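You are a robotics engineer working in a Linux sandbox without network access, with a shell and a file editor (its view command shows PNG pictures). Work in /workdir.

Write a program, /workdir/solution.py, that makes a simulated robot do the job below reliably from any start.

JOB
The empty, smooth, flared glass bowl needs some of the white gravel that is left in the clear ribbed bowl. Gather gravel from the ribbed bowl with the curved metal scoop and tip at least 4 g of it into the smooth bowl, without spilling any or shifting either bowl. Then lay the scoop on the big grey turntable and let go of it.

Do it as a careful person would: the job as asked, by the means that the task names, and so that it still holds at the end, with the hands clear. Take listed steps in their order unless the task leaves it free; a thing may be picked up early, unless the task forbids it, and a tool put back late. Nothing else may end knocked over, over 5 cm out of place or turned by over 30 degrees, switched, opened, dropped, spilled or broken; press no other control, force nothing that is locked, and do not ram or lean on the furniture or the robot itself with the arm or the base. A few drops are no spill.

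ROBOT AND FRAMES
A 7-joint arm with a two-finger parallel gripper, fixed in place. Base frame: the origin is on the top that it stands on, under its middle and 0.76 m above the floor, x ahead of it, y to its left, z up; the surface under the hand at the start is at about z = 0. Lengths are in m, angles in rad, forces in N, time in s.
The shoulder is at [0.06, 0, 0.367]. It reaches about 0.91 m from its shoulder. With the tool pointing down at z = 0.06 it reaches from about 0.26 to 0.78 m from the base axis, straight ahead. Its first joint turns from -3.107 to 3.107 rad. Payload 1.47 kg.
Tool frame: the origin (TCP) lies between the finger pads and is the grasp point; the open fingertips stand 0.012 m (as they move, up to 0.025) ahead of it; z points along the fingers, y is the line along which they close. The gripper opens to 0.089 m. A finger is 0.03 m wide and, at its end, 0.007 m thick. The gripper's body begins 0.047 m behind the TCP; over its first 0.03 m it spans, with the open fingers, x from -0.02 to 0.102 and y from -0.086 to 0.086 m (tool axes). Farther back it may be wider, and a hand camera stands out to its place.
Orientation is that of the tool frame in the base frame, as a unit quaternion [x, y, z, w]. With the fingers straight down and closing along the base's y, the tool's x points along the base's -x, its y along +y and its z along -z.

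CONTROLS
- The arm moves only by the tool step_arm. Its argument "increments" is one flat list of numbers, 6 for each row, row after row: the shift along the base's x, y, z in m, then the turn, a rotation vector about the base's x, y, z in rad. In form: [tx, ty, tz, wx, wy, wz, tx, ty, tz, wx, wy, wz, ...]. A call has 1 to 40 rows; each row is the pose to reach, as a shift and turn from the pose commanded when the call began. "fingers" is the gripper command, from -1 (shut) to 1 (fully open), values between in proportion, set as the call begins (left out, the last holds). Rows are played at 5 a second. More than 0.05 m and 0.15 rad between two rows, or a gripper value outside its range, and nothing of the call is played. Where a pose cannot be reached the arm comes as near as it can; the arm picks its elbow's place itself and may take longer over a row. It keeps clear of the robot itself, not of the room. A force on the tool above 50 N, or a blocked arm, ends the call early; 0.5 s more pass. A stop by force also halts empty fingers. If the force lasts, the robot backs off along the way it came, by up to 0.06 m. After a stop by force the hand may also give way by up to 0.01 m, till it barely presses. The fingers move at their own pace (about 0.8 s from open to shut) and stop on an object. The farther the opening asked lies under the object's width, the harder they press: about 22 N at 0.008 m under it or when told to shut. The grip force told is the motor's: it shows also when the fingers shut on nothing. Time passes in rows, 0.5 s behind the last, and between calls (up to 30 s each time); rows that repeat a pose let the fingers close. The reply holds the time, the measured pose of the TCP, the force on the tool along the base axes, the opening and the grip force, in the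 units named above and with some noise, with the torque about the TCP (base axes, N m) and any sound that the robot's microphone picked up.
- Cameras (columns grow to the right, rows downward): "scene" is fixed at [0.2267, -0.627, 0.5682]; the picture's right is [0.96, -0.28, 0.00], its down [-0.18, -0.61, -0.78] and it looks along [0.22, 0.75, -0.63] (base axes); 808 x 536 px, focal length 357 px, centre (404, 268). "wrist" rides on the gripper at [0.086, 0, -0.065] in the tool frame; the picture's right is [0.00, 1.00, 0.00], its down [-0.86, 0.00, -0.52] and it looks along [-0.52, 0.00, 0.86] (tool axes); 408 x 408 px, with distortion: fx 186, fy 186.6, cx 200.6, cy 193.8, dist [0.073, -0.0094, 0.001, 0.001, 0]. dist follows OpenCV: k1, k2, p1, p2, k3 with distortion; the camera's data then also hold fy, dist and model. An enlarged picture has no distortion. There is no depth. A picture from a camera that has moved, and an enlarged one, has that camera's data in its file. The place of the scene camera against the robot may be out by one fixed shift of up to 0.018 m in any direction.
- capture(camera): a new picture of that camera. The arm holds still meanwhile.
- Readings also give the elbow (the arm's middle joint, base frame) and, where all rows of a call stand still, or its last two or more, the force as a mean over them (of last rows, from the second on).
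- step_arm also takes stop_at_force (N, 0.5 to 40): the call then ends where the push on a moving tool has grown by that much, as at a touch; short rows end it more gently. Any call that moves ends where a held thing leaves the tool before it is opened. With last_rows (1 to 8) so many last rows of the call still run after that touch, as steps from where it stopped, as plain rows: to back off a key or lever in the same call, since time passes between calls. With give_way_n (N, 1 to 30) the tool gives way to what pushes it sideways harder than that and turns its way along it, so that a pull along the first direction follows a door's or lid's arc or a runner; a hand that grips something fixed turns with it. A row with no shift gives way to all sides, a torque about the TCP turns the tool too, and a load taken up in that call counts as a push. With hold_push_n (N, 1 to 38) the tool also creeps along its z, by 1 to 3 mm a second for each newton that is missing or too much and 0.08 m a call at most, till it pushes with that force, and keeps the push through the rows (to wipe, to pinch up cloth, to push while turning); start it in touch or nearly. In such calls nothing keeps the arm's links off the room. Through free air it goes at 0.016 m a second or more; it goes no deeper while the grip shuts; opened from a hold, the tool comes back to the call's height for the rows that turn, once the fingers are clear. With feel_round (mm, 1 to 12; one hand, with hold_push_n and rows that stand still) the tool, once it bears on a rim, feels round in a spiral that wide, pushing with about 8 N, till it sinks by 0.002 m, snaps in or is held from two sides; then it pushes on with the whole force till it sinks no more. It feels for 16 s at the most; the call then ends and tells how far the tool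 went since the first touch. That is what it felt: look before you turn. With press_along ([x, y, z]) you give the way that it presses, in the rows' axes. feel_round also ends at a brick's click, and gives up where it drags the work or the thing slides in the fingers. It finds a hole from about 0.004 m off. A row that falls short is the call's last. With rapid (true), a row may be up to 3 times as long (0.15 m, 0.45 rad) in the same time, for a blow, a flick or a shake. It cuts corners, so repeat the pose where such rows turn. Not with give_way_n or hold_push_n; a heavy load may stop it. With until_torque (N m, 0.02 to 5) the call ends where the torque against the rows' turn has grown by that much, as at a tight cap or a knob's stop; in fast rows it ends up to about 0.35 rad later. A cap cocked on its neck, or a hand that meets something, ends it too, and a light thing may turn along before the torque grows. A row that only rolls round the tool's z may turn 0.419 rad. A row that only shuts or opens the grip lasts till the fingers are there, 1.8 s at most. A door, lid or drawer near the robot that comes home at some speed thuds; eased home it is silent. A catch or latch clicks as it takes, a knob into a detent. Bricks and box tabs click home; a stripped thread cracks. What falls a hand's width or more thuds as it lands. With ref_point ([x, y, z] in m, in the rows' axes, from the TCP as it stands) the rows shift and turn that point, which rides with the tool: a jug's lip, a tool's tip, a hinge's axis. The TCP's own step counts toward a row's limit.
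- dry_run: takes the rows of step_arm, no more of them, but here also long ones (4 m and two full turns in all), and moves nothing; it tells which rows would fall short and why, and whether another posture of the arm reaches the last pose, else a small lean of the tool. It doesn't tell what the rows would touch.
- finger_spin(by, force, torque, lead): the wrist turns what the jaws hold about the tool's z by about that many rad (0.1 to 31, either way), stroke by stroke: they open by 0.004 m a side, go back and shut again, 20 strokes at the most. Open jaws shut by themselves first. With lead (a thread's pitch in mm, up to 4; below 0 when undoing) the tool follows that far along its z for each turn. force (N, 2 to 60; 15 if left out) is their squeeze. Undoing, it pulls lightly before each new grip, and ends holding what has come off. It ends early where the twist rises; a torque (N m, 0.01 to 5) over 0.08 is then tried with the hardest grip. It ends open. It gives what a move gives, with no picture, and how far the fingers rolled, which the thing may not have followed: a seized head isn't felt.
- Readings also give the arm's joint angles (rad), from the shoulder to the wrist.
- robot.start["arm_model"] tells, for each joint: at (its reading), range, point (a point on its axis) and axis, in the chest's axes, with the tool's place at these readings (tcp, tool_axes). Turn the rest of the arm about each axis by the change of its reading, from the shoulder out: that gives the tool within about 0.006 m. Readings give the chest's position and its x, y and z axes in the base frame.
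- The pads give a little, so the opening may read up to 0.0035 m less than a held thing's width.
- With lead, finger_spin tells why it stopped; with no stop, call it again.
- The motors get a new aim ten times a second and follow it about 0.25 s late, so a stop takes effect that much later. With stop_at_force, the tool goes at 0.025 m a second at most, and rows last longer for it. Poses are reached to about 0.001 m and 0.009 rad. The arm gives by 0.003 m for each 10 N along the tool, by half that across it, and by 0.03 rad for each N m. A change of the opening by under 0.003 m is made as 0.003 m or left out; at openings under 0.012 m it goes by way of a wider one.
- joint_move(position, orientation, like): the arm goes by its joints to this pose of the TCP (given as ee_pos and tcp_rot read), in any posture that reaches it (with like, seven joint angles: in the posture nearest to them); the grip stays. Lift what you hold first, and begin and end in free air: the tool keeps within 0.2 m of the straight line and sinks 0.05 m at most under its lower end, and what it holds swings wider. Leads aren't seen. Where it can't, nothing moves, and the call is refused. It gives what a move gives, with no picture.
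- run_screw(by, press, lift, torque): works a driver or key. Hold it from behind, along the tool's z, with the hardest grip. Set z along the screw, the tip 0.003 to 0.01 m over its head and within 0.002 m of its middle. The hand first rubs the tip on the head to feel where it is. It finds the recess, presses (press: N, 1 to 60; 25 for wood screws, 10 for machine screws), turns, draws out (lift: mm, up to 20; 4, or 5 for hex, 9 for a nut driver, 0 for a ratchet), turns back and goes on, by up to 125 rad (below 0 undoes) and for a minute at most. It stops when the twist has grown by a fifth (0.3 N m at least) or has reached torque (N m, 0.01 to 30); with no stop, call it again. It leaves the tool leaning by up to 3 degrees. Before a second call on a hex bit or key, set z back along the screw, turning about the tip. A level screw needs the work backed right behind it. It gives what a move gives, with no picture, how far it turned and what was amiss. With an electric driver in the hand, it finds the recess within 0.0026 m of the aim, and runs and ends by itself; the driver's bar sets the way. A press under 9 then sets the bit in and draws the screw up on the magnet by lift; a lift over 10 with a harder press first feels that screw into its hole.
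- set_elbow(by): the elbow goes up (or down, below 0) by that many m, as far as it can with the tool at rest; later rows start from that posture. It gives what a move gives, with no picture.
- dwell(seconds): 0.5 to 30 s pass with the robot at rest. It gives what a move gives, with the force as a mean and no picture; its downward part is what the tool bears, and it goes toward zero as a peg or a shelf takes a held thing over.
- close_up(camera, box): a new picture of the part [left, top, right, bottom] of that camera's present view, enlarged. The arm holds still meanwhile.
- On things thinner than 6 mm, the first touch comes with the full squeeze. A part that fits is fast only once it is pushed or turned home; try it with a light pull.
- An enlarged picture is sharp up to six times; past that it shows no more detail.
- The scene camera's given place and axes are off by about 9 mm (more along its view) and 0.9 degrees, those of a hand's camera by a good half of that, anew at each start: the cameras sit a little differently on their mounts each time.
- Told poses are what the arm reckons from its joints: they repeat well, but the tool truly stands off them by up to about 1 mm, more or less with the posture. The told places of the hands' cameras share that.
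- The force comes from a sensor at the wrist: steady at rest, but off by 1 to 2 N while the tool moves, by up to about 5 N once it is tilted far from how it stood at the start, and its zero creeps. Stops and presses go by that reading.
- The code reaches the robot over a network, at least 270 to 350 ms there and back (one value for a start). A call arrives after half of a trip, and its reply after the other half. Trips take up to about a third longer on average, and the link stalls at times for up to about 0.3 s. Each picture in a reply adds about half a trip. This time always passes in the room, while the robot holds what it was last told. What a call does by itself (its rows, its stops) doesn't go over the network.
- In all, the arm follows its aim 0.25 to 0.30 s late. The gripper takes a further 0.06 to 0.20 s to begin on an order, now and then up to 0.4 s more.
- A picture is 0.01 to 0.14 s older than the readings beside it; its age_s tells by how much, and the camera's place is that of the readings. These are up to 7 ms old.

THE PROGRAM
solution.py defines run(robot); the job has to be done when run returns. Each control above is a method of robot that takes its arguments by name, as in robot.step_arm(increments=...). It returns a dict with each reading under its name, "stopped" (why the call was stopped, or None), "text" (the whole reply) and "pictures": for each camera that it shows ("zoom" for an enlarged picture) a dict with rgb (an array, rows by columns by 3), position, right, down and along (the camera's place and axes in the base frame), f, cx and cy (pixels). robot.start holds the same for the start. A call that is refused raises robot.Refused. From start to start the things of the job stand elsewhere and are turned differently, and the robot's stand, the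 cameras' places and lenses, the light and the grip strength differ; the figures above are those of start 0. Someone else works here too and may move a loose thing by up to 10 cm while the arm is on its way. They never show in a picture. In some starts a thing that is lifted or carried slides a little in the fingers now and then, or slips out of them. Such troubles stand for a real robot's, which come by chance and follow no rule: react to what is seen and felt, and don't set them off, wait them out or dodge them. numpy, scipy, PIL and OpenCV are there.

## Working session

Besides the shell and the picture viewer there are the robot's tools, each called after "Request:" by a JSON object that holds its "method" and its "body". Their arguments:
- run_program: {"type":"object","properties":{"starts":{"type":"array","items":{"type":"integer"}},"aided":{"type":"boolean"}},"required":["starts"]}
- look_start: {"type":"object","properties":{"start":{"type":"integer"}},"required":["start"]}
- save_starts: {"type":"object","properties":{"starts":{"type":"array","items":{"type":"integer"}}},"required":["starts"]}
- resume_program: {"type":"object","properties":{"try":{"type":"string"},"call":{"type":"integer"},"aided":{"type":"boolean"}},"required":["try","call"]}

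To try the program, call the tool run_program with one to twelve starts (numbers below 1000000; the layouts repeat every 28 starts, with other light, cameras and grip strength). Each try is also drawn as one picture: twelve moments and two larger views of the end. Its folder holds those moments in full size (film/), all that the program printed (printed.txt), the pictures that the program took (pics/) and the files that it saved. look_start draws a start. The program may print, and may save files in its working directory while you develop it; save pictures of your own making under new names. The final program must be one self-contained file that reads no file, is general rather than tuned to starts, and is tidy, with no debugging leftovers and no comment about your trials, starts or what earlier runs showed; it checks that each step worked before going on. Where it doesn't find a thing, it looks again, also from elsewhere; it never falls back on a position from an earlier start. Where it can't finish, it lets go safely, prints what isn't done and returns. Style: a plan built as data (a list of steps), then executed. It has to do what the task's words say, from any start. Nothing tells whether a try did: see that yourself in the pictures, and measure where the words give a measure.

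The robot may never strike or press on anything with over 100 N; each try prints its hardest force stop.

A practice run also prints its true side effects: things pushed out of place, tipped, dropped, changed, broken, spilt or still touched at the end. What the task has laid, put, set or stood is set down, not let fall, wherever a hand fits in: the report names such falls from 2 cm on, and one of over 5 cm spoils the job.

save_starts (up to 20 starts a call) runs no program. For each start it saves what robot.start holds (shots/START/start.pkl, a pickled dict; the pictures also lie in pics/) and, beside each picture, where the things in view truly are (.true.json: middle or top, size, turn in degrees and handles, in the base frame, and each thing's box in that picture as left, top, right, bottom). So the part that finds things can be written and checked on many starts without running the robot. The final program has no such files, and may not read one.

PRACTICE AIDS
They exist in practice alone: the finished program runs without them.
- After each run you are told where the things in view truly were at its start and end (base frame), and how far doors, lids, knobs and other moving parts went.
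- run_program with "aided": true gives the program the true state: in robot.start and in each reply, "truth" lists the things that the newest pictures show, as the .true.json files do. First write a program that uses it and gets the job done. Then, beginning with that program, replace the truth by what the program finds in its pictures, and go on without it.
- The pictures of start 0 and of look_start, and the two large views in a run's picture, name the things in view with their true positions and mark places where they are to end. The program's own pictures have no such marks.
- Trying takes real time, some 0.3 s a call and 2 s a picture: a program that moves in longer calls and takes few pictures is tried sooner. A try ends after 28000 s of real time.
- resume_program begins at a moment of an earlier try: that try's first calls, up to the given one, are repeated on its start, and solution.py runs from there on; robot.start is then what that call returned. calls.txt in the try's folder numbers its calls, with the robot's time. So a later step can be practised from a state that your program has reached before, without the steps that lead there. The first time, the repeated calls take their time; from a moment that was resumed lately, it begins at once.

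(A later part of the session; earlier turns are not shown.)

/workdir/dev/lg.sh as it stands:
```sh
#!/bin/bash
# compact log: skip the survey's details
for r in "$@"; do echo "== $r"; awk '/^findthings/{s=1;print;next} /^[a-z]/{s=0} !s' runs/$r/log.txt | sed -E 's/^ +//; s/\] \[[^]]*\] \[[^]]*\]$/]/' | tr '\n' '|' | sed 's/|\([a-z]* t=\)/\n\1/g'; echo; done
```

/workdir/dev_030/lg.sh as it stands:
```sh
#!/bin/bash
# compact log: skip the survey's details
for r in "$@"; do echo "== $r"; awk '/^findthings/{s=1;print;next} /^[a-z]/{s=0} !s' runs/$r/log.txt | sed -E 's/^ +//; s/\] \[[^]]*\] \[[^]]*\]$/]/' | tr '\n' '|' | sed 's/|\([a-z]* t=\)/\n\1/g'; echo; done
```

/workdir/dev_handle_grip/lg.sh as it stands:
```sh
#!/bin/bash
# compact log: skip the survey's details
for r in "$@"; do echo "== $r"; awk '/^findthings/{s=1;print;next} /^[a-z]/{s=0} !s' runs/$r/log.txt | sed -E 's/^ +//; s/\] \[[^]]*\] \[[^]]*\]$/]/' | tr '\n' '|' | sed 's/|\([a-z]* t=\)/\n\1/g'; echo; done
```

View /workdir/runs/031_start73/film.png

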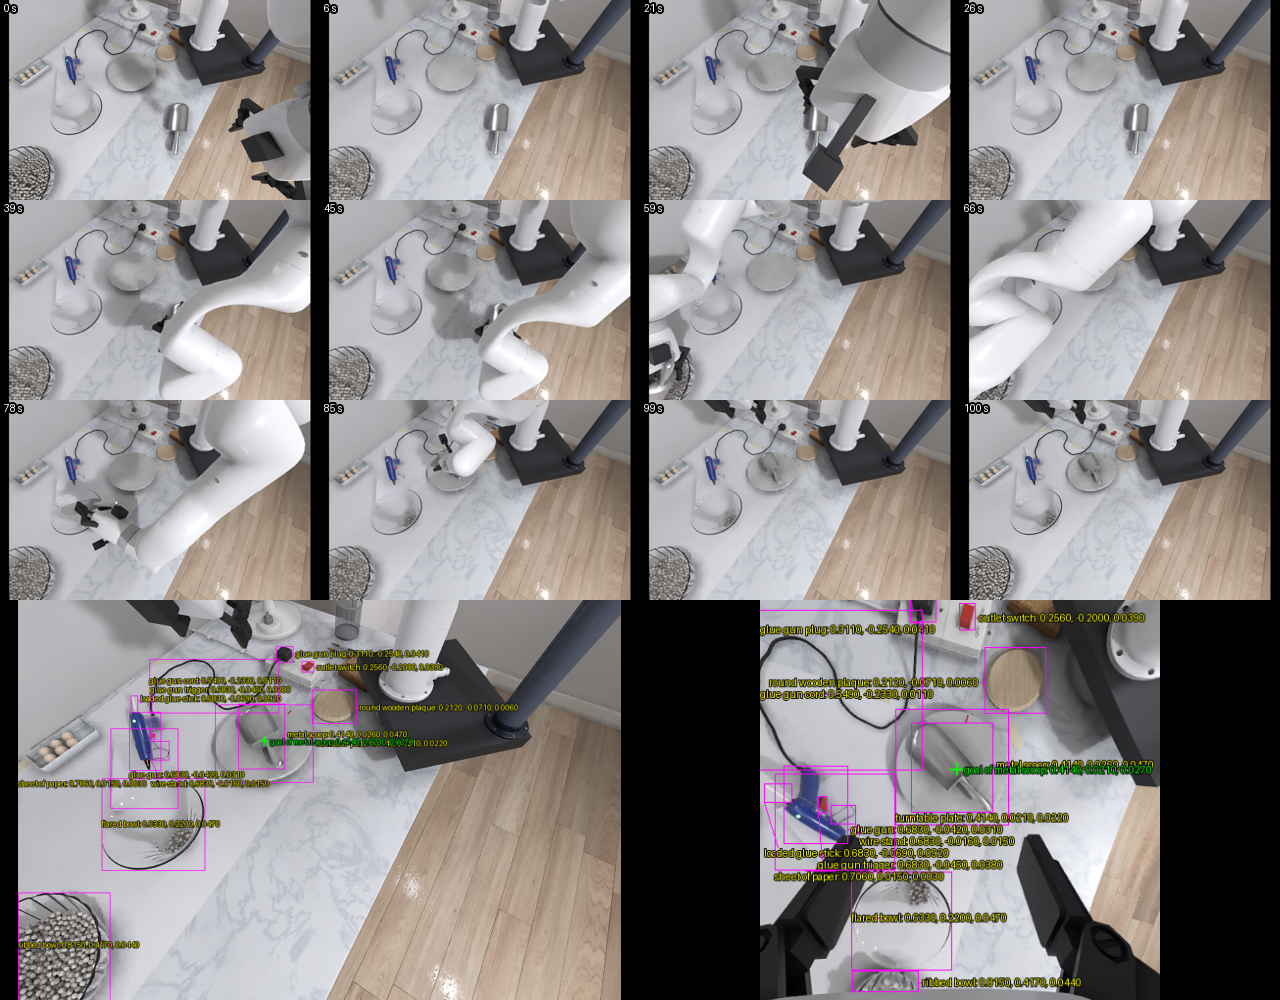

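Request:
{"method": "run_program", "body": {"starts": [61,62,63,65,69,70,71,72,74,75,76,78], "aided": false}}

```text
start 61: the program ran to its end; ended at 104 s after 50 calls; force stops 0; side effects: none; picture: runs/032_start61/film.png
truly, at the start (base frame, m): metal scoop middle [0.631, 0.029, 0.021], turned 150.0 degrees; ribbed bowl middle [0.215, 0.407, 0.044], turned -149.0 degrees; flared bowl middle [0.522, 0.29, 0.047], turned -116.0 degrees; turntable top [0.792, 0.278, 0.027], turned 0.0 degrees
truly, at the end (base frame, m): metal scoop middle [0.793, 0.264, 0.047], turned -179.0 degrees; ribbed bowl middle [0.215, 0.407, 0.044], turned -148.0 degrees; flared bowl middle [0.522, 0.29, 0.047], turned -116.0 degrees; turntable top [0.792, 0.278, 0.027], turned 4.0 degrees; turntable plate middle [0.792, 0.278, 0.022], turned to 4.3 degrees (shut 0.0, open 360.0); loaded glue stick middle [0.666, 0.532, 0.092], slid to 0.03 (shut 0.0, open 0.1); glue gun middle [0.647, 0.513, 0.031], turned 45.0 degrees; glue gun trigger middle [0.649, 0.515, 0.038], turned to -0.0 degrees (shut 0.0, open 18.0); wire stand middle [0.629, 0.494, 0.015], turned to -0.0 degrees (shut 0.0, open 60.0); round wooden plaque middle [1.0, 0.2, 0.006], turned 20.0 degrees; sheet of paper middle [0.59, 0.489, 0.003], its own corners [[0.468, 0.452, 0.016], [0.572, 0.361, 0.001], [0.715, 0.523, 0.001], [0.612, 0.613, 0.018]], 100% lying open; outlet switch middle [1.06, 0.322, 0.039], turned to 14.0 degrees (shut -14.0, open 14.0); glue gun plug middle [1.06, 0.4, 0.041], turned 0.0 degrees; glue gun cord middle [0.877, 0.553, 0.011]
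truly, parts that move: black can trigger turns from 0 (shut) to 17 (open) degrees: -0 at the start, -0 to -0 on the way, -0 at the end; gold can trigger turns from 0 (shut) to 17 (open) degrees: -0 at the start, -0 to -0 on the way, -0 at the end; loaded glue stick slides from 0 (shut) to 100 (open) mm: 30 at the start, 30 to 30 on the way, 30 at the end; wire stand turns from 0 (shut) to 60 (open) degrees: -0 at the start, -0 to -0 on the way, -0 at the end; glue gun trigger turns from 0 (shut) to 18 (open) degrees: -0 at the start, -0 to -0 on the way, -0 at the end; turntable plate turns from 0 (shut) to 360 (open) degrees: 0 at the start, -0.4 to 4.3 on the way, 4.3 at the end; outlet switch turns from -14 (shut) to 14 (open) degrees: 14 at the start, 14 to 14 on the way, 14 at the end
Done: about 16 g of gravel show in the smooth bowl, and the scoop lies on the turntable.

start 62: the program ran to its end; ended at 130 s after 54 calls; force stops 0; side effects: none; picture: runs/032_start62/film.png
truly, at the start (base frame, m): metal scoop middle [0.504, -0.462, 0.021], turned -108.0 degrees; ribbed bowl middle [0.347, 0.038, 0.044], turned -167.0 degrees; flared bowl middle [0.569, -0.155, 0.047], turned 15.0 degrees; turntable top [0.757, -0.363, 0.027], turned -45.0 degrees; black spray paint can middle [0.608, 0.297, 0.114], turned -45.0 degrees; gold can trigger middle [0.712, 0.265, 0.201], turned to -0.0 degrees (shut 0.0, open 17.0); bag of wooden balls middle [0.132, 0.322, 0.007], its own corners [[0.114, 0.244, 0.006], [0.186, 0.262, 0.004], [0.151, 0.399, 0.007], [0.079, 0.381, 0.008]], 96% lying open
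truly, at the end (base frame, m): metal scoop middle [0.756, -0.369, 0.047], turned 133.0 degrees; ribbed bowl middle [0.347, 0.038, 0.044], turned -167.0 degrees; flared bowl middle [0.569, -0.155, 0.047], turned 15.0 degrees; turntable top [0.757, -0.363, 0.027], turned -45.0 degrees; turntable plate middle [0.757, -0.363, 0.022], turned to 0.5 degrees (shut 0.0, open 360.0); loaded glue stick middle [0.847, -0.094, 0.092], slid to 0.03 (shut 0.0, open 0.1); glue gun middle [0.82, -0.095, 0.031], turned 0.0 degrees; glue gun trigger middle [0.823, -0.095, 0.038], turned to -0.0 degrees (shut 0.0, open 18.0); wire stand middle [0.794, -0.095, 0.015], turned to -0.0 degrees (shut 0.0, open 60.0); sheet of paper middle [0.763, -0.072, 0.003], its own corners [[0.651, -0.011, 0.016], [0.66, -0.149, 0.001], [0.875, -0.135, 0.001], [0.866, 0.001, 0.018]], 100% lying open; round wooden plaque middle [0.849, -0.565, 0.006], turned -25.0 degrees; outlet switch middle [0.978, -0.522, 0.039], turned to 14.0 degrees (shut -14.0, open 14.0); glue gun cord middle [1.011, -0.229, 0.011]; glue gun plug middle [1.033, -0.466, 0.041], turned -45.0 degrees
truly, parts that move: gold can trigger turns from 0 (shut) to 17 (open) degrees: -0 at the start, -0 to -0 on the way, -0 at the end; turntable plate turns from 0 (shut) to 360 (open) degrees: 0 at the start, 0 to 0.5 on the way, 0.5 at the end; wire stand turns from 0 (shut) to 60 (open) degrees: -0 at the start, -0 to -0 on the way, -0 at the end; glue gun trigger turns from 0 (shut) to 18 (open) degrees: -0 at the start, -0 to -0 on the way, -0 at the end; loaded glue stick slides from 0 (shut) to 100 (open) mm: 30 at the start, 30 to 30 on the way, 30 at the end; outlet switch turns from -14 (shut) to 14 (open) degrees: 14 at the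 start, 14 to 14 on the way, 14 at the end
Done: about 20 g of gravel show in the smooth bowl, and the scoop lies on the turntable.

start 63: the program ran to its end; ended at 108 s after 50 calls; force stops 0; side effects: none; picture: runs/032_start63/film.png
truly, at the start (base frame, m): metal scoop middle [0.34, -0.364, 0.021], turned 30.0 degrees; ribbed bowl middle [0.317, 0.19, 0.044], turned 168.0 degrees; flared bowl middle [0.493, -0.045, 0.047], turned 49.0 degrees; turntable top [0.686, -0.293, 0.027], turned -45.0 degrees; turntable plate middle [0.686, -0.293, 0.022], turned to 0.0 degrees (shut 0.0, open 360.0); loaded glue stick middle [0.776, -0.024, 0.092], slid to 0.03 (shut 0.0, open 0.1); glue gun middle [0.75, -0.024, 0.031], turned 0.0 degrees; wire stand middle [0.723, -0.024, 0.015], turned to -0.0 degrees (shut 0.0, open 60.0); sheet of paper middle [0.692, -0.001, 0.003], its own corners [[0.58, 0.059, 0.016], [0.589, -0.078, 0.001], [0.804, -0.065, 0.001], [0.796, 0.071, 0.018]], 100% lying open; glue gun trigger middle [0.752, -0.024, 0.038], turned to -0.0 degrees (shut 0.0, open 18.0)
truly, at the end (base frame, m): metal scoop middle [0.687, -0.29, 0.047], turned -137.0 degrees; ribbed bowl middle [0.317, 0.19, 0.044], turned 168.0 degrees; flared bowl middle [0.493, -0.045, 0.047], turned 49.0 degrees; turntable top [0.686, -0.293, 0.027], turned -47.0 degrees; turntable plate middle [0.686, -0.293, 0.022], turned to -2.3 degrees (shut 0.0, open 360.0); round wooden plaque middle [0.778, -0.495, 0.006], turned -25.0 degrees; loaded glue stick middle [0.776, -0.024, 0.092], slid to 0.03 (shut 0.0, open 0.1); outlet switch middle [0.907, -0.451, 0.039], turned to 14.0 degrees (shut -14.0, open 14.0); glue gun middle [0.75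, -0.024, 0.031], turned 0.0 degrees; glue gun trigger middle [0.752, -0.024, 0.038], turned to -0.0 degrees (shut 0.0, open 18.0); glue gun plug middle [0.962, -0.396, 0.041], turned -45.0 degrees; wire stand middle [0.723, -0.024, 0.015], turned to -0.0 degrees (shut 0.0, open 60.0)
truly, parts that move: turntable plate turns from 0 (shut) to 360 (open) degrees: 0 at the start, -2.3 to 0 on the way, -2.3 at the end; loaded glue stick slides from 0 (shut) to 100 (open) mm: 30 at the start, 30 to 30 on the way, 30 at the end; wire stand turns from 0 (shut) to 60 (open) degrees: -0 at the start, -0 to -0 on the way, -0 at the end; glue gun trigger turns from 0 (shut) to 18 (open) degrees: -0 at the start, -0 to -0 on the way, -0 at the end; gold can trigger turns from 0 (shut) to 17 (open) degrees: -0 at the start, -0 to -0 on the way, -0 at the end; black can trigger turns from 0 (shut) to 17 (open) degrees: -0 at the start, -0 to -0 on the way, -0 at the end; outlet switch turns from -14 (shut) to 14 (open) degrees: 14 at the start, 14 to 14 on the way, 14 at the end
Could not bring the scoop to the ribbed bowl: row 2 steps farther than a row can; nothing moved.
Done: about 23 g of gravel show in the smooth bowl, and the scoop lies on the turntable.

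start 65: the program ran to its end; ended at 168 s after 72 calls; force stops 0; side effects: none; picture: runs/032_start65/film.png
truly, at the start (base frame, m): metal scoop middle [0.654, -0.031, 0.021], turned -21.0 degrees; ribbed bowl middle [0.191, 0.333, 0.044], turned 77.0 degrees; flared bowl middle [0.474, 0.241, 0.047], turned 24.0 degrees; turntable top [0.792, 0.278, 0.027], turned 0.0 degrees
truly, at the end (base frame, m): metal scoop middle [0.804, 0.273, 0.047], turned -154.0 degrees; ribbed bowl middle [0.191, 0.333, 0.044], turned 77.0 degrees; flared bowl middle [0.474, 0.241, 0.047], turned 24.0 degrees; turntable top [0.792, 0.278, 0.027], turned -1.0 degrees; turntable plate middle [0.792, 0.278, 0.022], turned to -0.8 degrees (shut 0.0, open 360.0); loaded glue stick middle [0.666, 0.532, 0.092], slid to 0.03 (shut 0.0, open 0.1); glue gun middle [0.647, 0.513, 0.031], turned 45.0 degrees; glue gun trigger middle [0.649, 0.515, 0.038], turned to -0.0 degrees (shut 0.0, open 18.0); round wooden plaque middle [1.0, 0.2, 0.006], turned 20.0 degrees; wire stand middle [0.629, 0.494, 0.015], turned to -0.0 degrees (shut 0.0, open 60.0); outlet switch middle [1.06, 0.322, 0.039], turned to 14.0 degrees (shut -14.0, open 14.0); sheet of paper middle [0.59, 0.489, 0.003], its own corners [[0.468, 0.452, 0.016], [0.572, 0.361, 0.001], [0.715, 0.523, 0.001], [0.612, 0.613, 0.018]], 100% lying open; glue gun plug middle [1.06, 0.4, 0.041], turned 0.0 degrees
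truly, parts that move: black can trigger turns from 0 (shut) to 17 (open) degrees: -0 at the start, -0 to -0 on the way, -0 at the end; gold can trigger turns from 0 (shut) to 17 (open) degrees: -0 at the start, -0 to -0 on the way, -0 at the end; loaded glue stick slides from 0 (shut) to 100 (open) mm: 30 at the start, 30 to 30 on the way, 30 at the end; glue gun trigger turns from 0 (shut) to 18 (open) degrees: -0 at the start, -0 to -0 on the way, -0 at the end; wire stand turns from 0 (shut) to 60 (open) degrees: -0 at the start, -0 to -0 on the way, -0 at the end; turntable plate turns from 0 (shut) to 360 (open) degrees: 0 at the start, -0.8 to 1.1 on the way, -0.8 at the end; outlet switch turns from -14 (shut) to 14 (open) degrees: 14 at the start, 14 to 14 on the way, 14 at the end
Could not turn the scoop to the hand: the scoop has moved.
Done: about 17 g of gravel show in the smooth bowl, and the scoop lies on the turntable.

start 69: the program ran to its end; ended at 110 s after 52 calls; force stops 0; side effects: none; picture: runs/032_start69/film.png
truly, at the start (base frame, m): metal scoop middle [0.521, 0.014, 0.021], turned 138.0 degrees; ribbed bowl middle [0.13, 0.416, 0.044], turned -6.0 degrees; flared bowl middle [0.41, 0.24, 0.047], turned 0.0 degrees; turntable top [0.742, 0.228, 0.027], turned 0.0 degrees; loaded glue stick middle [0.616, 0.482, 0.092], slid to 0.03 (shut 0.0, open 0.1); glue gun middle [0.597, 0.463, 0.031], turned 45.0 degrees; sheet of paper middle [0.54, 0.439, 0.003], its own corners [[0.418, 0.402, 0.016], [0.522, 0.311, 0.001], [0.665, 0.473, 0.001], [0.562, 0.563, 0.018]], 100% lying open; glue gun trigger middle [0.599, 0.465, 0.038], turned to -0.0 degrees (shut 0.0, open 18.0); wire stand middle [0.579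, 0.444, 0.015], turned to -0.0 degrees (shut 0.0, open 60.0); turntable plate middle [0.742, 0.228, 0.022], turned to 0.0 degrees (shut 0.0, open 360.0); gold can trigger middle [0.266, 0.64, 0.201], turned to -0.0 degrees (shut 0.0, open 17.0)
truly, at the end (base frame, m): metal scoop middle [0.742, 0.222, 0.047], turned -106.0 degrees; ribbed bowl middle [0.13, 0.416, 0.044], turned -6.0 degrees; flared bowl middle [0.41, 0.24, 0.047], turned 0.0 degrees; turntable top [0.742, 0.228, 0.027], turned 0.0 degrees; turntable plate middle [0.742, 0.228, 0.022], turned to 0.0 degrees (shut 0.0, open 360.0); loaded glue stick middle [0.616, 0.482, 0.092], slid to 0.03 (shut 0.0, open 0.1); round wooden plaque middle [0.95, 0.15, 0.006], turned 20.0 degrees; glue gun middle [0.597, 0.463, 0.031], turned 45.0 degrees; outlet switch middle [1.01, 0.272, 0.039], turned to 14.0 degrees (shut -14.0, open 14.0); glue gun trigger middle [0.599, 0.465, 0.038], turned to -0.0 degrees (shut 0.0, open 18.0); wire stand middle [0.579, 0.444, 0.015], turned to -0.0 degrees (shut 0.0, open 60.0); glue gun plug middle [1.01, 0.35, 0.041], turned 0.0 degrees; sheet of paper middle [0.54, 0.439, 0.003], its own corners [[0.418, 0.402, 0.016], [0.522, 0.311, 0.001], [0.665, 0.473, 0.001], [0.562, 0.563, 0.018]], 100% lying open
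truly, parts that move: loaded glue stick slides from 0 (shut) to 100 (open) mm: 30 at the start, 30 to 30 on the way, 30 at the end; glue gun trigger turns from 0 (shut) to 18 (open) degrees: -0 at the start, -0 to -0 on the way, -0 at the end; wire stand turns from 0 (shut) to 60 (open) degrees: -0 at the start, -0 to -0 on the way, -0 at the end; turntable plate turns from 0 (shut) to 360 (open) degrees: 0 at the start, -0.1 to 0 on the way, 0 at the end; gold can trigger turns from 0 (shut) to 17 (open) degrees: -0 at the start, -0 to -0 on the way, -0 at the end; outlet switch turns from -14 (shut) to 14 (open) degrees: 14 at the start, 14 to 14 on the way, 14 at the end
Done: about 10 g of gravel show in the smooth bowl, and the scoop lies on the turntable.

start 70: the program ran to its end; ended at 604 s after 260 calls; force stops 0; side effects: spilled 2 ml, and the words allow no drop; something was spilt; picture: runs/032_start70/film.png
truly, at the start (base frame, m): metal scoop middle [0.621, 0.001, 0.021], turned 5.0 degrees; ribbed bowl middle [0.197, 0.343, 0.044], turned 95.0 degrees; flared bowl middle [0.468, 0.362, 0.047], turned -128.0 degrees; turntable top [0.842, 0.278, 0.027], turned 0.0 degrees; sheet of paper middle [0.64, 0.489, 0.003], its own corners [[0.518, 0.452, 0.016], [0.622, 0.361, 0.001], [0.765, 0.523, 0.001], [0.662, 0.613, 0.018]], 100% lying open; wire stand middle [0.679, 0.494, 0.015], turned to -0.0 degrees (shut 0.0, open 60.0); turntable plate middle [0.842, 0.278, 0.022], turned to 0.0 degrees (shut 0.0, open 360.0); loaded glue stick middle [0.716, 0.532, 0.092], slid to 0.03 (shut 0.0, open 0.1); glue gun middle [0.697, 0.513, 0.031], turned 45.0 degrees; glue gun trigger middle [0.699, 0.515, 0.038], turned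 to -0.0 degrees (shut 0.0, open 18.0)
truly, at the end (base frame, m): metal scoop middle [0.427, 0.355, 0.084], turned -156.0 degrees; ribbed bowl middle [0.197, 0.343, 0.044], turned 95.0 degrees; flared bowl middle [0.471, 0.368, 0.047], turned -129.0 degrees; turntable top [0.842, 0.278, 0.027], turned 0.0 degrees; black can trigger middle [0.239, 0.64, 0.201], turned to -0.0 degrees (shut 0.0, open 17.0); gold can trigger middle [0.366, 0.69, 0.201], turned to -0.0 degrees (shut 0.0, open 17.0); black spray paint can middle [0.27, 0.64, 0.114], turned 0.0 degrees; paint remover bottle trigger middle [-0.134, 0.687, 0.225], turned to -0.0 degrees (shut 0.0, open 20.0); gold spray paint can middle [0.39, 0.71, 0.114], turned 40.0 degrees; small clay pot middle [0.16, 0.705, 0.04], turned 0.0 degrees
truly, parts that move: wire stand turns from 0 (shut) to 60 (open) degrees: -0 at the start, -0 to -0 on the way, -0 at the end; turntable plate turns from 0 (shut) to 360 (open) degrees: 0 at the start, 0 to 0 on the way, 0 at the end; loaded glue stick slides from 0 (shut) to 100 (open) mm: 30 at the start, 30 to 30 on the way, 30 at the end; glue gun trigger turns from 0 (shut) to 18 (open) degrees: -0 at the start, -0 to -0 on the way, -0 at the end; black can trigger turns from 0 (shut) to 17 (open) degrees: -0 at the start, -0 to -0 on the way, -0 at the end; gold can trigger turns from 0 (shut) to 17 (open) degrees: -0 at the start, -0 to -0 on the way, -0 at the end; paint remover bottle trigger turns from 0 (shut) to 20 (open) degrees: -0 at the start, -0 to -0 on the way, -0 at the end
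Could not gather gravel from the ribbed bowl: the scoop has slid in the fingers.
   SOUND ['heard: thud']
Could not put the scoop back, to take it anew: the scoop has left the fingers.
   SOUND ['heard: thud']
Could not bring the scoop to the ribbed bowl: the scoop has left the fingers.
Could not take the scoop: the scoop has left the fingers.
Could not take the scoop: the scoop has left the fingers.
Could not take the scoop: the scoop has left the fingers.
Could not tip the gravel into the smooth bowl: the scoop has left the fingers.
Could not find the things: not seen: scoop.
Could not find the things: not seen: scoop.
Not done: only about 0 g of gravel were seen in the smooth bowl.
Not done: the scoop has not been seen to lie on the turntable.

start 71: the program ran to its end; ended at 163 s after 77 calls; force stops 0; side effects: none; picture: runs/032_start71/film.png
truly, at the start (base frame, m): metal scoop middle [0.485, 0.051, 0.021], turned -66.0 degrees; ribbed bowl middle [0.173, 0.322, 0.044], turned 14.0 degrees; flared bowl middle [0.46, 0.29, 0.047], turned 0.0 degrees; turntable top [0.792, 0.278, 0.027], turned 0.0 degrees; black spray paint can middle [0.22, 0.64, 0.114], turned 0.0 degrees; bag of wooden balls middle [-0.134, 0.322, 0.007], its own corners [[-0.092, 0.253, 0.006], [-0.054, 0.317, 0.004], [-0.175, 0.39, 0.007], [-0.213, 0.326, 0.008]], 96% lying open; gold spray paint can middle [0.34, 0.71, 0.114], turned 40.0 degrees; small clay pot middle [0.11, 0.705, 0.04], turned 0.0 degrees
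truly, at the end (base frame, m): metal scoop middle [0.79, 0.288, 0.048], turned -179.0 degrees; ribbed bowl middle [0.173, 0.322, 0.044], turned 14.0 degrees; flared bowl middle [0.46, 0.29, 0.047], turned 0.0 degrees; turntable top [0.792, 0.278, 0.027], turned -2.0 degrees; turntable plate middle [0.792, 0.278, 0.022], turned to -2.4 degrees (shut 0.0, open 360.0); loaded glue stick middle [0.666, 0.532, 0.092], slid to 0.03 (shut 0.0, open 0.1); glue gun middle [0.647, 0.513, 0.031], turned 45.0 degrees; glue gun trigger middle [0.649, 0.515, 0.038], turned to -0.0 degrees (shut 0.0, open 18.0); wire stand middle [0.629, 0.494, 0.015], turned to -0.0 degrees (shut 0.0, open 60.0); sheet of paper middle [0.59, 0.489, 0.003], its own corners [[0.468, 0.452, 0.016], [0.572, 0.361, 0.001], [0.715, 0.523, 0.001], [0.612, 0.613, 0.018]], 100% lying open; round wooden plaque middle [1.0, 0.2, 0.006], turned 20.0 degrees; outlet switch middle [1.06, 0.322, 0.039], turned to 14.0 degrees (shut -14.0, open 14.0); glue gun cord middle [0.877, 0.553, 0.011]; glue gun plug middle [1.06, 0.4, 0.041], turned 0.0 degrees
truly, parts that move: black can trigger turns from 0 (shut) to 17 (open) degrees: -0 at the start, -0 to -0 on the way, -0 at the end; gold can trigger turns from 0 (shut) to 17 (open) degrees: -0 at the start, -0 to -0 on the way, -0 at the end; loaded glue stick slides from 0 (shut) to 100 (open) mm: 30 at the start, 30 to 30 on the way, 30 at the end; wire stand turns from 0 (shut) to 60 (open) degrees: -0 at the start, -0 to -0 on the way, -0 at the end; glue gun trigger turns from 0 (shut) to 18 (open) degrees: -0 at the start, -0 to -0 on the way, -0 at the end; turntable plate turns from 0 (shut) to 360 (open) degrees: 0 at the start, -2.4 to 0 on the way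, -2.4 at the end; outlet switch turns from -14 (shut) to 14 (open) degrees: 14 at the start, 14 to 14 on the way, 14 at the end
   SOUND ['heard: thud']
Could not take the scoop: the scoop has left the fingers.
Could not take the scoop: the scoop has left the fingers.
Done: about 13 g of gravel show in the smooth bowl, and the scoop lies on the turntable.

start 72: the program ran to its end; ended at 374 s after 154 calls; force stops 0; side effects: scoop was dropped, not set down; picture: runs/032_start72/film.png
truly, at the start (base frame, m): metal scoop middle [0.453, -0.007, 0.021], turned 6.0 degrees; ribbed bowl middle [0.09, 0.334, 0.044], turned 144.0 degrees; flared bowl middle [0.404, 0.247, 0.047], turned 11.0 degrees; turntable top [0.742, 0.278, 0.027], turned 0.0 degrees; turntable plate middle [0.742, 0.278, 0.022], turned to 0.0 degrees (shut 0.0, open 360.0); sheet of paper middle [0.54, 0.489, 0.003], its own corners [[0.418, 0.452, 0.016], [0.522, 0.361, 0.001], [0.665, 0.523, 0.001], [0.562, 0.613, 0.018]], 100% lying open; wire stand middle [0.579, 0.494, 0.015], turned to -0.0 degrees (shut 0.0, open 60.0); loaded glue stick middle [0.616, 0.532, 0.092], slid to 0.03 (shut 0.0, open 0.1); glue gun middle [0.597, 0.513, 0.031], turned 45.0 degrees; glue gun trigger middle [0.599, 0.515, 0.038], turned to -0.0 degrees (shut 0.0, open 18.0)
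truly, at the end (base frame, m): metal scoop middle [0.435, 0.217, 0.086], turned -47.0 degrees; ribbed bowl middle [0.09, 0.334, 0.044], turned 144.0 degrees; flared bowl middle [0.402, 0.25, 0.047], turned 9.0 degrees; turntable top [0.742, 0.278, 0.027], turned 0.0 degrees; black can trigger middle [0.139, 0.64, 0.201], turned to -0.0 degrees (shut 0.0, open 17.0); gold can trigger middle [0.266, 0.69, 0.201], turned to -0.0 degrees (shut 0.0, open 17.0); black spray paint can middle [0.17, 0.64, 0.114], turned 0.0 degrees; gold spray paint can middle [0.29, 0.71, 0.114], turned 40.0 degrees; small clay pot middle [0.06, 0.705, 0.04], turned 0.0 degrees; paint remover bottle trigger middle [-0.234, 0.687, 0.225], turned to -0.0 degrees (shut 0.0, open 20.0)
truly, parts that move: turntable plate turns from 0 (shut) to 360 (open) degrees: 0 at the start, 0 to 0 on the way, 0 at the end; wire stand turns from 0 (shut) to 60 (open) degrees: -0 at the start, -0 to -0 on the way, -0 at the end; loaded glue stick slides from 0 (shut) to 100 (open) mm: 30 at the start, 30 to 30 on the way, 30 at the end; glue gun trigger turns from 0 (shut) to 18 (open) degrees: -0 at the start, -0 to -0 on the way, -0 at the end; gold can trigger turns from 0 (shut) to 17 (open) degrees: -0 at the start, -0 to -0 on the way, -0 at the end; black can trigger turns from 0 (shut) to 17 (open) degrees: -0 at the start, -0 to -0 on the way, -0 at the end; paint remover bottle trigger turns from 0 (shut) to 20 (open) degrees: -0 at the start, -0 to -0 on the way, -0 at the end
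Could not take the scoop: the scoop has left the fingers.
Could not lay the scoop on the turntable: the scoop has left the fingers.
Could not find the things: not seen: scoop.
Could not find the things: not seen: scoop.
Not done: the scoop has not been seen to lie on the turntable.

start 74: the program ran to its end; ended at 106 s after 46 calls; force stops 0; side effects: none; picture: runs/032_start74/film.png
truly, at the start (base frame, m): metal scoop middle [0.486, 0.075, 0.021], turned -152.0 degrees; ribbed bowl middle [0.211, 0.338, 0.044], turned 34.0 degrees; flared bowl middle [0.467, 0.267, 0.047], turned 178.0 degrees; turntable top [0.792, 0.278, 0.027], turned 0.0 degrees; black spray paint can middle [0.22, 0.64, 0.114], turned 0.0 degrees; bag of wooden balls middle [-0.134, 0.322, 0.007], its own corners [[-0.092, 0.253, 0.006], [-0.054, 0.317, 0.004], [-0.175, 0.39, 0.007], [-0.213, 0.326, 0.008]], 96% lying open; gold can trigger middle [0.316, 0.69, 0.201], turned to -0.0 degrees (shut 0.0, open 17.0); sponge middle [-0.135, 0.57, 0.016]; small clay pot middle [0.11, 0.705, 0.04], turned 0.0 degrees
truly, at the end (base frame, m): metal scoop middle [0.797, 0.273, 0.047], turned -146.0 degrees; ribbed bowl middle [0.211, 0.338, 0.044], turned 34.0 degrees; flared bowl middle [0.467, 0.267, 0.047], turned 178.0 degrees; turntable top [0.792, 0.278, 0.027], turned 5.0 degrees; turntable plate middle [0.792, 0.278, 0.022], turned to 5.1 degrees (shut 0.0, open 360.0); round wooden plaque middle [1.0, 0.2, 0.006], turned 20.0 degrees; loaded glue stick middle [0.666, 0.532, 0.092], slid to 0.03 (shut 0.0, open 0.1); glue gun middle [0.647, 0.513, 0.031], turned 45.0 degrees; outlet switch middle [1.06, 0.322, 0.039], turned to 14.0 degrees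 (shut -14.0, open 14.0); glue gun trigger middle [0.649, 0.515, 0.038], turned to -0.0 degrees (shut 0.0, open 18.0); wire stand middle [0.629, 0.494, 0.015], turned to -0.0 degrees (shut 0.0, open 60.0); glue gun plug middle [1.06, 0.4, 0.041], turned 0.0 degrees
truly, parts that move: gold can trigger turns from 0 (shut) to 17 (open) degrees: -0 at the start, -0 to -0 on the way, -0 at the end; wire stand turns from 0 (shut) to 60 (open) degrees: -0 at the start, -0 to -0 on the way, -0 at the end; loaded glue stick slides from 0 (shut) to 100 (open) mm: 30 at the start, 30 to 30 on the way, 30 at the end; glue gun trigger turns from 0 (shut) to 18 (open) degrees: -0 at the start, -0 to -0 on the way, -0 at the end; turntable plate turns from 0 (shut) to 360 (open) degrees: 0 at the start, -0.1 to 5.1 on the way, 5.1 at the end; outlet switch turns from -14 (shut) to 14 (open) degrees: 14 at the start, 14 to 14 on the way, 14 at the end
Done: about 13 g of gravel show in the smooth bowl, and the scoop lies on the turntable.

start 75: the program ran to its end; ended at 103 s after 45 calls; force stops 0; side effects: none; picture: runs/032_start75/film.png
truly, at the start (base frame, m): metal scoop middle [0.832, -0.036, 0.021], turned 175.0 degrees; ribbed bowl middle [0.331, 0.228, 0.044], turned -15.0 degrees; flared bowl middle [0.618, 0.183, 0.047], turned 101.0 degrees; turntable top [0.842, 0.228, 0.027], turned 0.0 degrees
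truly, at the end (base frame, m): metal scoop middle [0.842, 0.224, 0.047], turned -138.0 degrees; ribbed bowl middle [0.331, 0.228, 0.044], turned -15.0 degrees; flared bowl middle [0.618, 0.183, 0.047], turned 101.0 degrees; turntable top [0.842, 0.228, 0.027], turned 1.0 degrees; turntable plate middle [0.842, 0.228, 0.022], turned to 0.8 degrees (shut 0.0, open 360.0); loaded glue stick middle [0.716, 0.482, 0.092], slid to 0.03 (shut 0.0, open 0.1); glue gun middle [0.697, 0.463, 0.031], turned 45.0 degrees; glue gun trigger middle [0.699, 0.465, 0.038], turned to -0.0 degrees (shut 0.0, open 18.0); wire stand middle [0.679, 0.444, 0.015], turned to -0.0 degrees (shut 0.0, open 60.0); round wooden plaque middle [1.05, 0.15, 0.006], turned 20.0 degrees; sheet of paper middle [0.64, 0.439, 0.003], its own corners [[0.518, 0.402, 0.016], [0.622, 0.311, 0.001], [0.765, 0.473, 0.001], [0.662, 0.563, 0.018]], 100% lying open; outlet switch middle [1.11, 0.272, 0.039], turned to 14.0 degrees (shut -14.0, open 14.0); glue gun plug middle [1.11, 0.35, 0.041], turned 0.0 degrees
truly, parts that move: turntable plate turns from 0 (shut) to 360 (open) degrees: 0 at the start, 0 to 0.8 on the way, 0.8 at the end; loaded glue stick slides from 0 (shut) to 100 (open) mm: 30 at the start, 30 to 30 on the way, 30 at the end; outlet switch turns from -14 (shut) to 14 (open) degrees: 14 at the start, 14 to 14 on the way, 14 at the end; gold can trigger turns from 0 (shut) to 17 (open) degrees: -0 at the start, -0 to -0 on the way, -0 at the end; wire stand turns from 0 (shut) to 60 (open) degrees: -0 at the start, -0 to -0 on the way, -0 at the end; glue gun trigger turns from 0 (shut) to 18 (open) degrees: -0 at the start, -0 to -0 on the way, -0 at the end
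Done: about 17 g of gravel show in the smooth bowl, and the scoop lies on the turntable.

start 76: the program ran to its end; ended at 109 s after 48 calls; force stops 0; side effects: none; picture: runs/032_start76/film.png
truly, at the start (base frame, m): metal scoop middle [0.677, 0.043, 0.021], turned 179.0 degrees; ribbed bowl middle [0.217, 0.332, 0.044], turned 96.0 degrees; flared bowl middle [0.482, 0.242, 0.047], turned 14.0 degrees; turntable top [0.792, 0.228, 0.027], turned 0.0 degrees; turntable plate middle [0.792, 0.228, 0.022], turned to 0.0 degrees (shut 0.0, open 360.0)
truly, at the end (base frame, m): metal scoop middle [0.787, 0.226, 0.047], turned 179.0 degrees; ribbed bowl middle [0.217, 0.332, 0.044], turned 96.0 degrees; flared bowl middle [0.482, 0.242, 0.047], turned 14.0 degrees; turntable top [0.792, 0.228, 0.027], turned 0.0 degrees; turntable plate middle [0.792, 0.228, 0.022], turned to 0.3 degrees (shut 0.0, open 360.0); loaded glue stick middle [0.666, 0.482, 0.092], slid to 0.03 (shut 0.0, open 0.1); glue gun middle [0.647, 0.463, 0.031], turned 45.0 degrees; glue gun trigger middle [0.649, 0.465, 0.038], turned to -0.0 degrees (shut 0.0, open 18.0); wire stand middle [0.629, 0.444, 0.015], turned to -0.0 degrees (shut 0.0, open 60.0); sheet of paper middle [0.59, 0.439, 0.003], its own corners [[0.468, 0.402, 0.016], [0.572, 0.311, 0.001], [0.715, 0.473, 0.001], [0.612, 0.563, 0.018]], 100% lying open; round wooden plaque middle [1.0, 0.15, 0.006], turned 20.0 degrees; outlet switch middle [1.06, 0.272, 0.039], turned to 14.0 degrees (shut -14.0, open 14.0); glue gun cord middle [0.877, 0.503, 0.011]; glue gun plug middle [1.06, 0.35, 0.041], turned 0.0 degrees
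truly, parts that move: turntable plate turns from 0 (shut) to 360 (open) degrees: 0 at the start, 0 to 0.4 on the way, 0.3 at the end; black can trigger turns from 0 (shut) to 17 (open) degrees: -0 at the start, -0 to -0 on the way, -0 at the end; gold can trigger turns from 0 (shut) to 17 (open) degrees: -0 at the start, -0 to -0 on the way, -0 at the end; loaded glue stick slides from 0 (shut) to 100 (open) mm: 30 at the start, 30 to 30 on the way, 30 at the end; glue gun trigger turns from 0 (shut) to 18 (open) degrees: -0 at the start, -0 to -0 on the way, -0 at the end; wire stand turns from 0 (shut) to 60 (open) degrees: -0 at the start, -0 to -0 on the way, -0 at the end; outlet switch turns from -14 (shut) to 14 (open) degrees: 14 at the start, 14 to 14 on the way, 14 at the end
Done: about 19 g of gravel show in the smooth bowl, and the scoop lies on the turntable.

start 78: the program ran to its end; ended at 103 s after 48 calls; force stops 0; side effects: none; picture: runs/032_start78/film.png
truly, at the start (base frame, m): metal scoop middle [0.534, 0.034, 0.021], turned -105.0 degrees; ribbed bowl middle [0.167, 0.369, 0.044], turned -164.0 degrees; flared bowl middle [0.458, 0.265, 0.047], turned 95.0 degrees; turntable top [0.742, 0.278, 0.027], turned 0.0 degrees; turntable plate middle [0.742, 0.278, 0.022], turned to 0.0 degrees (shut 0.0, open 360.0)
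truly, at the end (base frame, m): metal scoop middle [0.745, 0.274, 0.047], turned -153.0 degrees; ribbed bowl middle [0.167, 0.369, 0.044], turned -164.0 degrees; flared bowl middle [0.458, 0.265, 0.047], turned 95.0 degrees; turntable top [0.742, 0.278, 0.027], turned 2.0 degrees; turntable plate middle [0.742, 0.278, 0.022], turned to 1.9 degrees (shut 0.0, open 360.0); loaded glue stick middle [0.616, 0.532, 0.092], slid to 0.03 (shut 0.0, open 0.1); round wooden plaque middle [0.95, 0.2, 0.006], turned 20.0 degrees; glue gun middle [0.597, 0.513, 0.031], turned 45.0 degrees; glue gun trigger middle [0.599, 0.515, 0.038], turned to -0.0 degrees (shut 0.0, open 18.0); outlet switch middle [1.01, 0.322, 0.039], turned to 14.0 degrees (shut -14.0, open 14.0); wire stand middle [0.579, 0.494, 0.015], turned to -0.0 degrees (shut 0.0, open 60.0); glue gun plug middle [1.01, 0.4, 0.041], turned 0.0 degrees; sheet of paper middle [0.54, 0.489, 0.003], its own corners [[0.418, 0.452, 0.016], [0.522, 0.361, 0.001], [0.665, 0.523, 0.001], [0.562, 0.613, 0.018]], 100% lying open
truly, parts that move: turntable plate turns from 0 (shut) to 360 (open) degrees: 0 at the start, 0 to 1.9 on the way, 1.9 at the end; gold can trigger turns from 0 (shut) to 17 (open) degrees: -0 at the start, -0 to -0 on the way, -0 at the end; wire stand turns from 0 (shut) to 60 (open) degrees: -0 at the start, -0 to -0 on the way, -0 at the end; glue gun trigger turns from 0 (shut) to 18 (open) degrees: -0 at the start, -0 to -0 on the way, -0 at the end; loaded glue stick slides from 0 (shut) to 100 (open) mm: 30 at the start, 30 to 30 on the way, 30 at the end; outlet switch turns from -14 (shut) to 14 (open) degrees: 14 at the start, 14 to 14 on the way, 14 at the end
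Done: about 10 g of gravel show in the smooth bowl, and the scoop lies on the turntable.
```

```bash
cd /workdir; for s in 70 71 72 63; do dev/lg.sh 032_start$s | sed -E 's/#[0-9]+ (scoop|ribbed|smooth|turnta) r0.13 (\[[^|]*)?\|//g; s/route ease ([-0-9.]+) [^|]*/e\1/g' | cut -c1-330; done
```

```text
== 032_start70
findthings t=0.0
presentscoop t=25.2|close [2] 0.0728
takescoop t=57.4|e0.65|close [] 0.072|#13 slide [ -2.6  -2.1  -0.3  -1.1 -13.9] a0.95 gap 0.072
bringscoop t=80.3|e0.39|#14 slide [ -3.4  -2.9  -2.2  -1.2 -19.8] a0.85 gap 0.0705|#14 ribbed r0.13 [[0.193 0.344] a0.88 v0.72 gnan] [[0.081 0.335] a0.38 v0.29 gnan] [[0.114 0.308] a0.23 v0.36 gnan]
gather t=84.8|Could not gather gravel from the ribbed bowl: the scoop has slid in the fingers.
putback t=87.2|e0.51|stop: row 20: the held thing left the tool; t [-1.9, 1.1, 1.7] z 0.0554 scoopz 0 t 92.3|SOUND ['heard: thud']|Could not put the scoop back, to take it anew: the scoop has left the fingers.
findthings t=97.7
presentscoop t=99.2
takescoop t=99.2|e0.51|close [] 0.0724|#19 slide [ -1.7  -1.8  -0.3  -1.1 -12.2] a0.97 gap 0.0724
bringscoop t=123.2|stop: ing left the tool; the commanded pose i [-0.2, -0.4, -0.3] z 0.2903 scoopz 0 t 130.4|SOUND ['heard: thud']|Could not bring the scoop to the ribbed bowl: the scoop has left the fingers.
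findthings t=133.6
presentscoop t=135.5
takescoop t=135.5|e0.52|close [] 0.0724|#24 slide [ 0.3  1.5 -0.8 -0.  12. ] a0.91 gap 0.0724|stop: row 6: the held thing left the tool; th [-0.1, 1.0, 0.2] z 0.1043 scoopz 0 t 162.2|Could not take the scoop: the scoop has left the fingers.
findthings t=167.7
presentscoop t=172.7
takescoop t=172.7|e0.56|close [] 0.0724|#29 slide [ 0.   1.8 -1.1 -0.  13. ] a0.91 gap 0.0724|stop: row 9: the held thing left the tool; th [0.1, 0.8, 0.4] z 0.1557 scoopz 0 t 199.7|Could not take the scoop: the scoop has left the fingers.
findthings t=205.0
presentscoop t=208.5
takescoop t=208.5|e0.62|close [] 0.0728|#34 slide [-0.7  1.4 -0.4  0.5 11.1] a0.90 gap 0.0728|stop: row 5: the held thing left the tool; th [0.3, 0.5, 0.3] z 0.0858 scoopz 0 t 234.8|Could not take the scoop: the scoop has left the fingers.
findthings t=242.1
presentscoop t=246.7
takescoop t=246.7|e0.65|close [] 0.072|#39 slide [  0.2  -2.   -1.6  -1.2 -13.1] a0.83 gap 0.072
bringscoop t=272.6|e1.03|#40 slide [ -0.2  -2.5  -2.6  -1.4 -13.2] a0.76 gap 0.0716|#40 ribbed r0.13 [[0.199 0.343] a0.87 v0.51 gnan] [[0.075 0.327] a0.28 v0.72 gnan] [[0.198 0.395] a0.27 v0.62 gnan]
gather t=281.0|e1.00|#41 slide [ -0.1  -3.8  -3.6  -2.  -22.8] a0.76 gap 0.0688|count_load -> 9
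tip t=295.1|e1.00|#42 slide [  0.9  -4.6  -7.5  -1.6 -33.5] a0.80 gap 0.0647|stop: row 13: the held thing left the tool; t [-1.2, 0.5, 2.1] z 0.1786 scoopz 0 t 305.7|Could not tip the gravel into the smooth bowl: the scoop has left the fingers.
findthings t=310.8
findthings t=448.7
end t= 603.4|
== 032_start71
findthings t=0.0
presentscoop t=23.4
takescoop t=23.4|e1.21|close [] 0.0733|#11 slide [ -0.5  -1.5  -1.3  -0.5 -10. ] a0.92 gap 0.0733|stop: row 9: the held thing left the tool; th [0.2, 0.0, 1.4] z 0.156 scoopz 0 t 48.5|SOUND ['heard: thud']|Could not take the scoop: the scoop has left the fingers.
findthings t=53.3
presentscoop t=54.8
takescoop t=54.8|e1.01|close [] 0.0728|#16 slide [-0.5  1.5 -1.8  0.3 11.4] a0.89 gap 0.0728|stop: row 5: the held thing left the tool; th [-0.2, 0.1, 1.1] z 0.0887 scoopz 0 t 77.1|Could not take the scoop: the scoop has left the fingers.
findthings t=82.5
presentscoop t=83.9
takescoop t=83.9|e1.00|close [] 0.0728|#21 slide [ 0.   1.8 -1.9 -0.4 10.8] a0.89 gap 0.0728
bringscoop t=106.5|e0.58|#22 slide [ 0.2  1.5 -1.5 -0.7 12.3] a0.80 gap 0.0728|#22 ribbed r0.13 [[0.166 0.32 ] a0.87 v0.60 gnan] [[0.202 0.349] a0.36 v0.54 gnan] [[0.265 0.294] a0.29 v0.39 gnan]
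gather t=109.7|e0.52|#23 slide [-0.4  2.7 -1.2  0.7 16.4] a0.81 gap 0.0715|count_load -> 7
tip t=123.2|e1.00|#24 slide [-0.4  2.6 -2.   1.  18.2] a0.85 gap 0.0707|#25 slide [-0.9  2.9 -2.1  0.6 18.3] a0.81 gap 0.0707|count_load -> 0
layscoop t=137.5|e1.05|#26 slide [-0.5  2.6 -1.9  1.1 17.5] a0.91 gap 0.0707|stop: row 5: the force on the tool changed by [0.5, -0.9, -0.8] z 0.0503 scoopz 0 t 151.0
measure t=155.6|count_pebbles -> 15
checkscoop t=157.8|Done: about 13 g of gravel show in the smooth bowl, and the scoop lies on the turntable.
end t= 162.8|
== 032_start72
findthings t=0.0
presentscoop t=26.6
takescoop t=26.6|e0.69|close [] 0.0727|#11 slide [ -1.1  -1.4  -0.8  -0.7 -10.3] a0.92 gap 0.0727|stop: row 5: the held thing left the tool; th [0.0, 0.2, -0.1] z 0.0892 scoopz 0 t 51.9|Could not take the scoop: the scoop has left the fingers.
findthings t=58.2
presentscoop t=61.4
takescoop t=61.4|e0.67|close [] 0.0731|#16 slide [ 0.1  1.9 -1.3 -0.1  8.1] a0.91 gap 0.0731
bringscoop t=84.6|e0.65|#17 slide [ 0.   1.8 -1.  -0.7 10.3] a0.88 gap 0.0731|#17 ribbed r0.13 [[0.091 0.332] a0.87 v0.65 gnan] [[0.112 0.402] a0.39 v0.50 gnan] [[-0.03  0.33] a0.27 v0.78 g0.022]
gather t=89.9|e0.72|#18 slide [-0.5  3.  -2.6  1.5 22. ] a0.78 gap 0.0695|count_load -> 6
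tip t=104.0|e0.60|#19 slide [-0.4  3.4 -3.1  1.  25.4] a0.83 gap 0.0684|#20 slide [ 0.8  4.4 -6.7  0.9 34.2] a0.86 gap 0.0648|count_load -> 0
layscoop t=119.2|stop: ing left the tool; the commanded pose i [3.6, -1.7, 0.9] z 0.2405 scoopz 0 t 122.2|Could not lay the scoop on the turntable: the scoop has left the fingers.
findthings t=126.7
findthings t=249.8
end t= 374.0|
== 032_start63
findthings t=0.0
presentscoop t=18.5
takescoop t=18.5|e0.78|close [] 0.0732|#10 slide [-1.6 -1.2 -1.7 -0.9 -7.3] a0.96 gap 0.0732
bringscoop t=45.3|e0.36|Could not bring the scoop to the ribbed bowl: row 2 steps farther than a row can; nothing moved.
bringscoop t=47.2|e1.01|#11 slide [-2.3 -1.2 -2.3 -0.9 -7.1] a0.81 gap 0.0732|#11 ribbed r0.13 [[0.316 0.192] a0.89 v0.72 gnan] [[0.302 0.148] a0.64 v0.38 gnan] [[0.3   0.077] a0.55 v0.39 gnan]
gather t=60.3|e1.00|#12 slide [ -2.9  -1.4  -1.2  -0.6 -10.4] a0.77 gap 0.0732|count_load -> 10
tip t=73.3|e1.00|#13 slide [ -2.9  -1.4  -1.5  -1.  -10.2] a0.80 gap 0.0732|#14 slide [-3.2 -1.4 -1.6 -0.9 -9.9] a0.82 gap 0.0732|count_load -> 0
layscoop t=87.5|e1.00|#15 slide [-3.  -1.6 -1.4 -1.3 -7.5] a0.91 gap 0.0732|stop: row 5: the force on the tool changed by [2.4, 2.2, -1.2] z 0.0528 scoopz 0 t 97.0
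measure t=100.8|count_pebbles -> 27
checkscoop t=102.8|Done: about 23 g of gravel show in the smooth bowl, and the scoop lies on the turntable.
end t= 107.5|
```

```bash
cd /workdir; ls runs | awk -F_ '{a[$1]=a[$1]" "substr($2,6)} END{for(k in a)print k,a[k]}' | sort | tail -16; cat dev/x_slide.py | head -60
```

```text
017  34 39 42 43
018  44 45 46 47 48 49 50 51 52 53 54 55
019  52
020  52
021  52
022  49 52
023  49 52
024  53 55
025  52 55
026  52 55
027  49 52
028  52
029  39 40 45 49 52 55
030  56 57 58 67 68 73 77 80
031  49 52 57 59 60 73
032  61 62 63 65 69 70 71 72 74 75 76 78


# ---- experiment
np.set_printoptions(precision=1,suppress=True,linewidth=200)
def _truth(r,name): return next((t for t in r['truth'] if t['name']==name),None)
def setup(robot):
    job=Job(robot); N={RIBBED:'ribbed bowl',FLARED:'flared bowl',TURNTABLE:'turntable',SCOOP:'metal scoop'}
    for th,n in N.items():
        t=_truth(robot.start,n)
        if th is SCOOP:
            az=wrap(rad(t['yaw'])+np.pi); job.places[th]=np.r_[np.array(t['handles'][0][:2])+0.0655*heading(az),az]
        else: job.places[th]=np.array(t.get('centre',t.get('top'))[:2])
    job.sought=set(); return job
def report(job,tag=''):
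    r=job.arm.robot.capture(camera='wrist'); t=_truth(r,'metal scoop'); T=job.arm.tool; I=np.linalg.inv(T)
    if t is None: print(tag,'unseen'); return
    h=carry_points(I,np.array([t['handles'][0][:3]]))[0]; c=carry_points(I,np.array([t['centre']]))[0]
    key=(job.arm.reading['finger_gap'],round(t['tilt']/2.5))
    if key==getattr(job,'key',None): return
    job.key=key
    print(tag,'t',job.arm.reading['time_s'],'gap',job.arm.reading['finger_gap'],'F',job.arm.reading['finger_force'],'h',h*1e3,'c',c*1e3,'ang %.1f'%np.degrees(np.arctan2(c[0]-h[0],c[2]-h[2])),'tilt',t['tilt'],job.arm.reading['stopped'])
def take(job,hold):
    job.begin(job.routes(hold.grip,[down_and_up(0,0.12)],[job.scoop_key(HOVER)],tries=100))
    job.see(SCOOP,job.eyes.view()); job.arm.try_keys([job.scoop_key(0.04),job.scoop_key(0)],hold.grip,STEADY,fingers=finger_command(hold.opening)); job.arm.close(hold); job.arm.holding=None; report(job,'closed')
def wander(job,n=14,pace=(0.006,0.04)):
    arm=job.arm; T=arm.tool.copy(); T[2,3]+=0.1
    arm.try_rows(pose_steps(arm.tool,T,*BRISK)); report(job,'lifted')
    for i in range(n):
        U=T.copy(); U[:3,3]+=[0,0.1*(i%2==0),0.05*(i%2==0)]
        arm.try_rows(pose_steps(arm.tool,U,*pace)); report(job,str(i))
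        if arm.reading['finger_gap']<0.005: break
def put(job):
    arm=job.arm; T=arm.tool.copy(); T[2,3]=0.02
    arm.try_rows(pose_steps(arm.tool,T,*SLOW),stop_at_force=3); arm.open_to(OPEN); arm.rise_to(0.2)
    t=_truth(arm.robot.capture(camera='wrist'),'metal scoop'); print('lies',t)
    az=wrap(rad(t['yaw'])+np.pi); job.places[SCOOP]=np.r_[np.array(t['handles'][0][:2])+0.0655*heading(az),az]
def sq(job,lean):
    arm=job.arm; G=grip_at(-0.003,0.026,rad(lean))
    for k in range(3):
        arm.holding=WORKING_HOLD; job.eyes.study_blade(); arm.holding=None
        roll=job.eyes.slide[4]; print('roll',np.degrees(roll),arm.reading['finger_gap'])
        if k==1: break
        c=np.array([0,0,0.034]); Rr=turn(0,np.sign(roll)*rad(10.5))
        H=pose(Rr,c-Rr@c+[0,0,0.005])@G
        arm.open_to(OPEN); arm.try_keys([job.scoop_key(0)],H,SLOW); arm.open_to(0)
def run(robot):
    job=setup(robot)
    for x,lean in ((-0.008,58),(-0.012,58),(-0.016,58)):
        h=Hold(grip_at(x,0.026,rad(lean))); job.key=None; print(x,lean)
        take(job,h)
        if x==-0.012:
            from PIL import Image
            cam=robot.start['pictures']['scene']; d=job.arm.tool[:3,3]-job.arm.tool[:3,2]*.05-cam['position']; u=np.array([d@cam['right'],d@cam['down']])/(d@cam['along'])*cam['f']+[cam['cx'],cam['cy']]
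            robot.close_up(camera='scene',box=[int(u[0]-100),int(u[1]-70),int(u[0]+100),int(u[1]+70)])
        job.arm.open_to(OPEN); job.arm.rise_to(.15)
```

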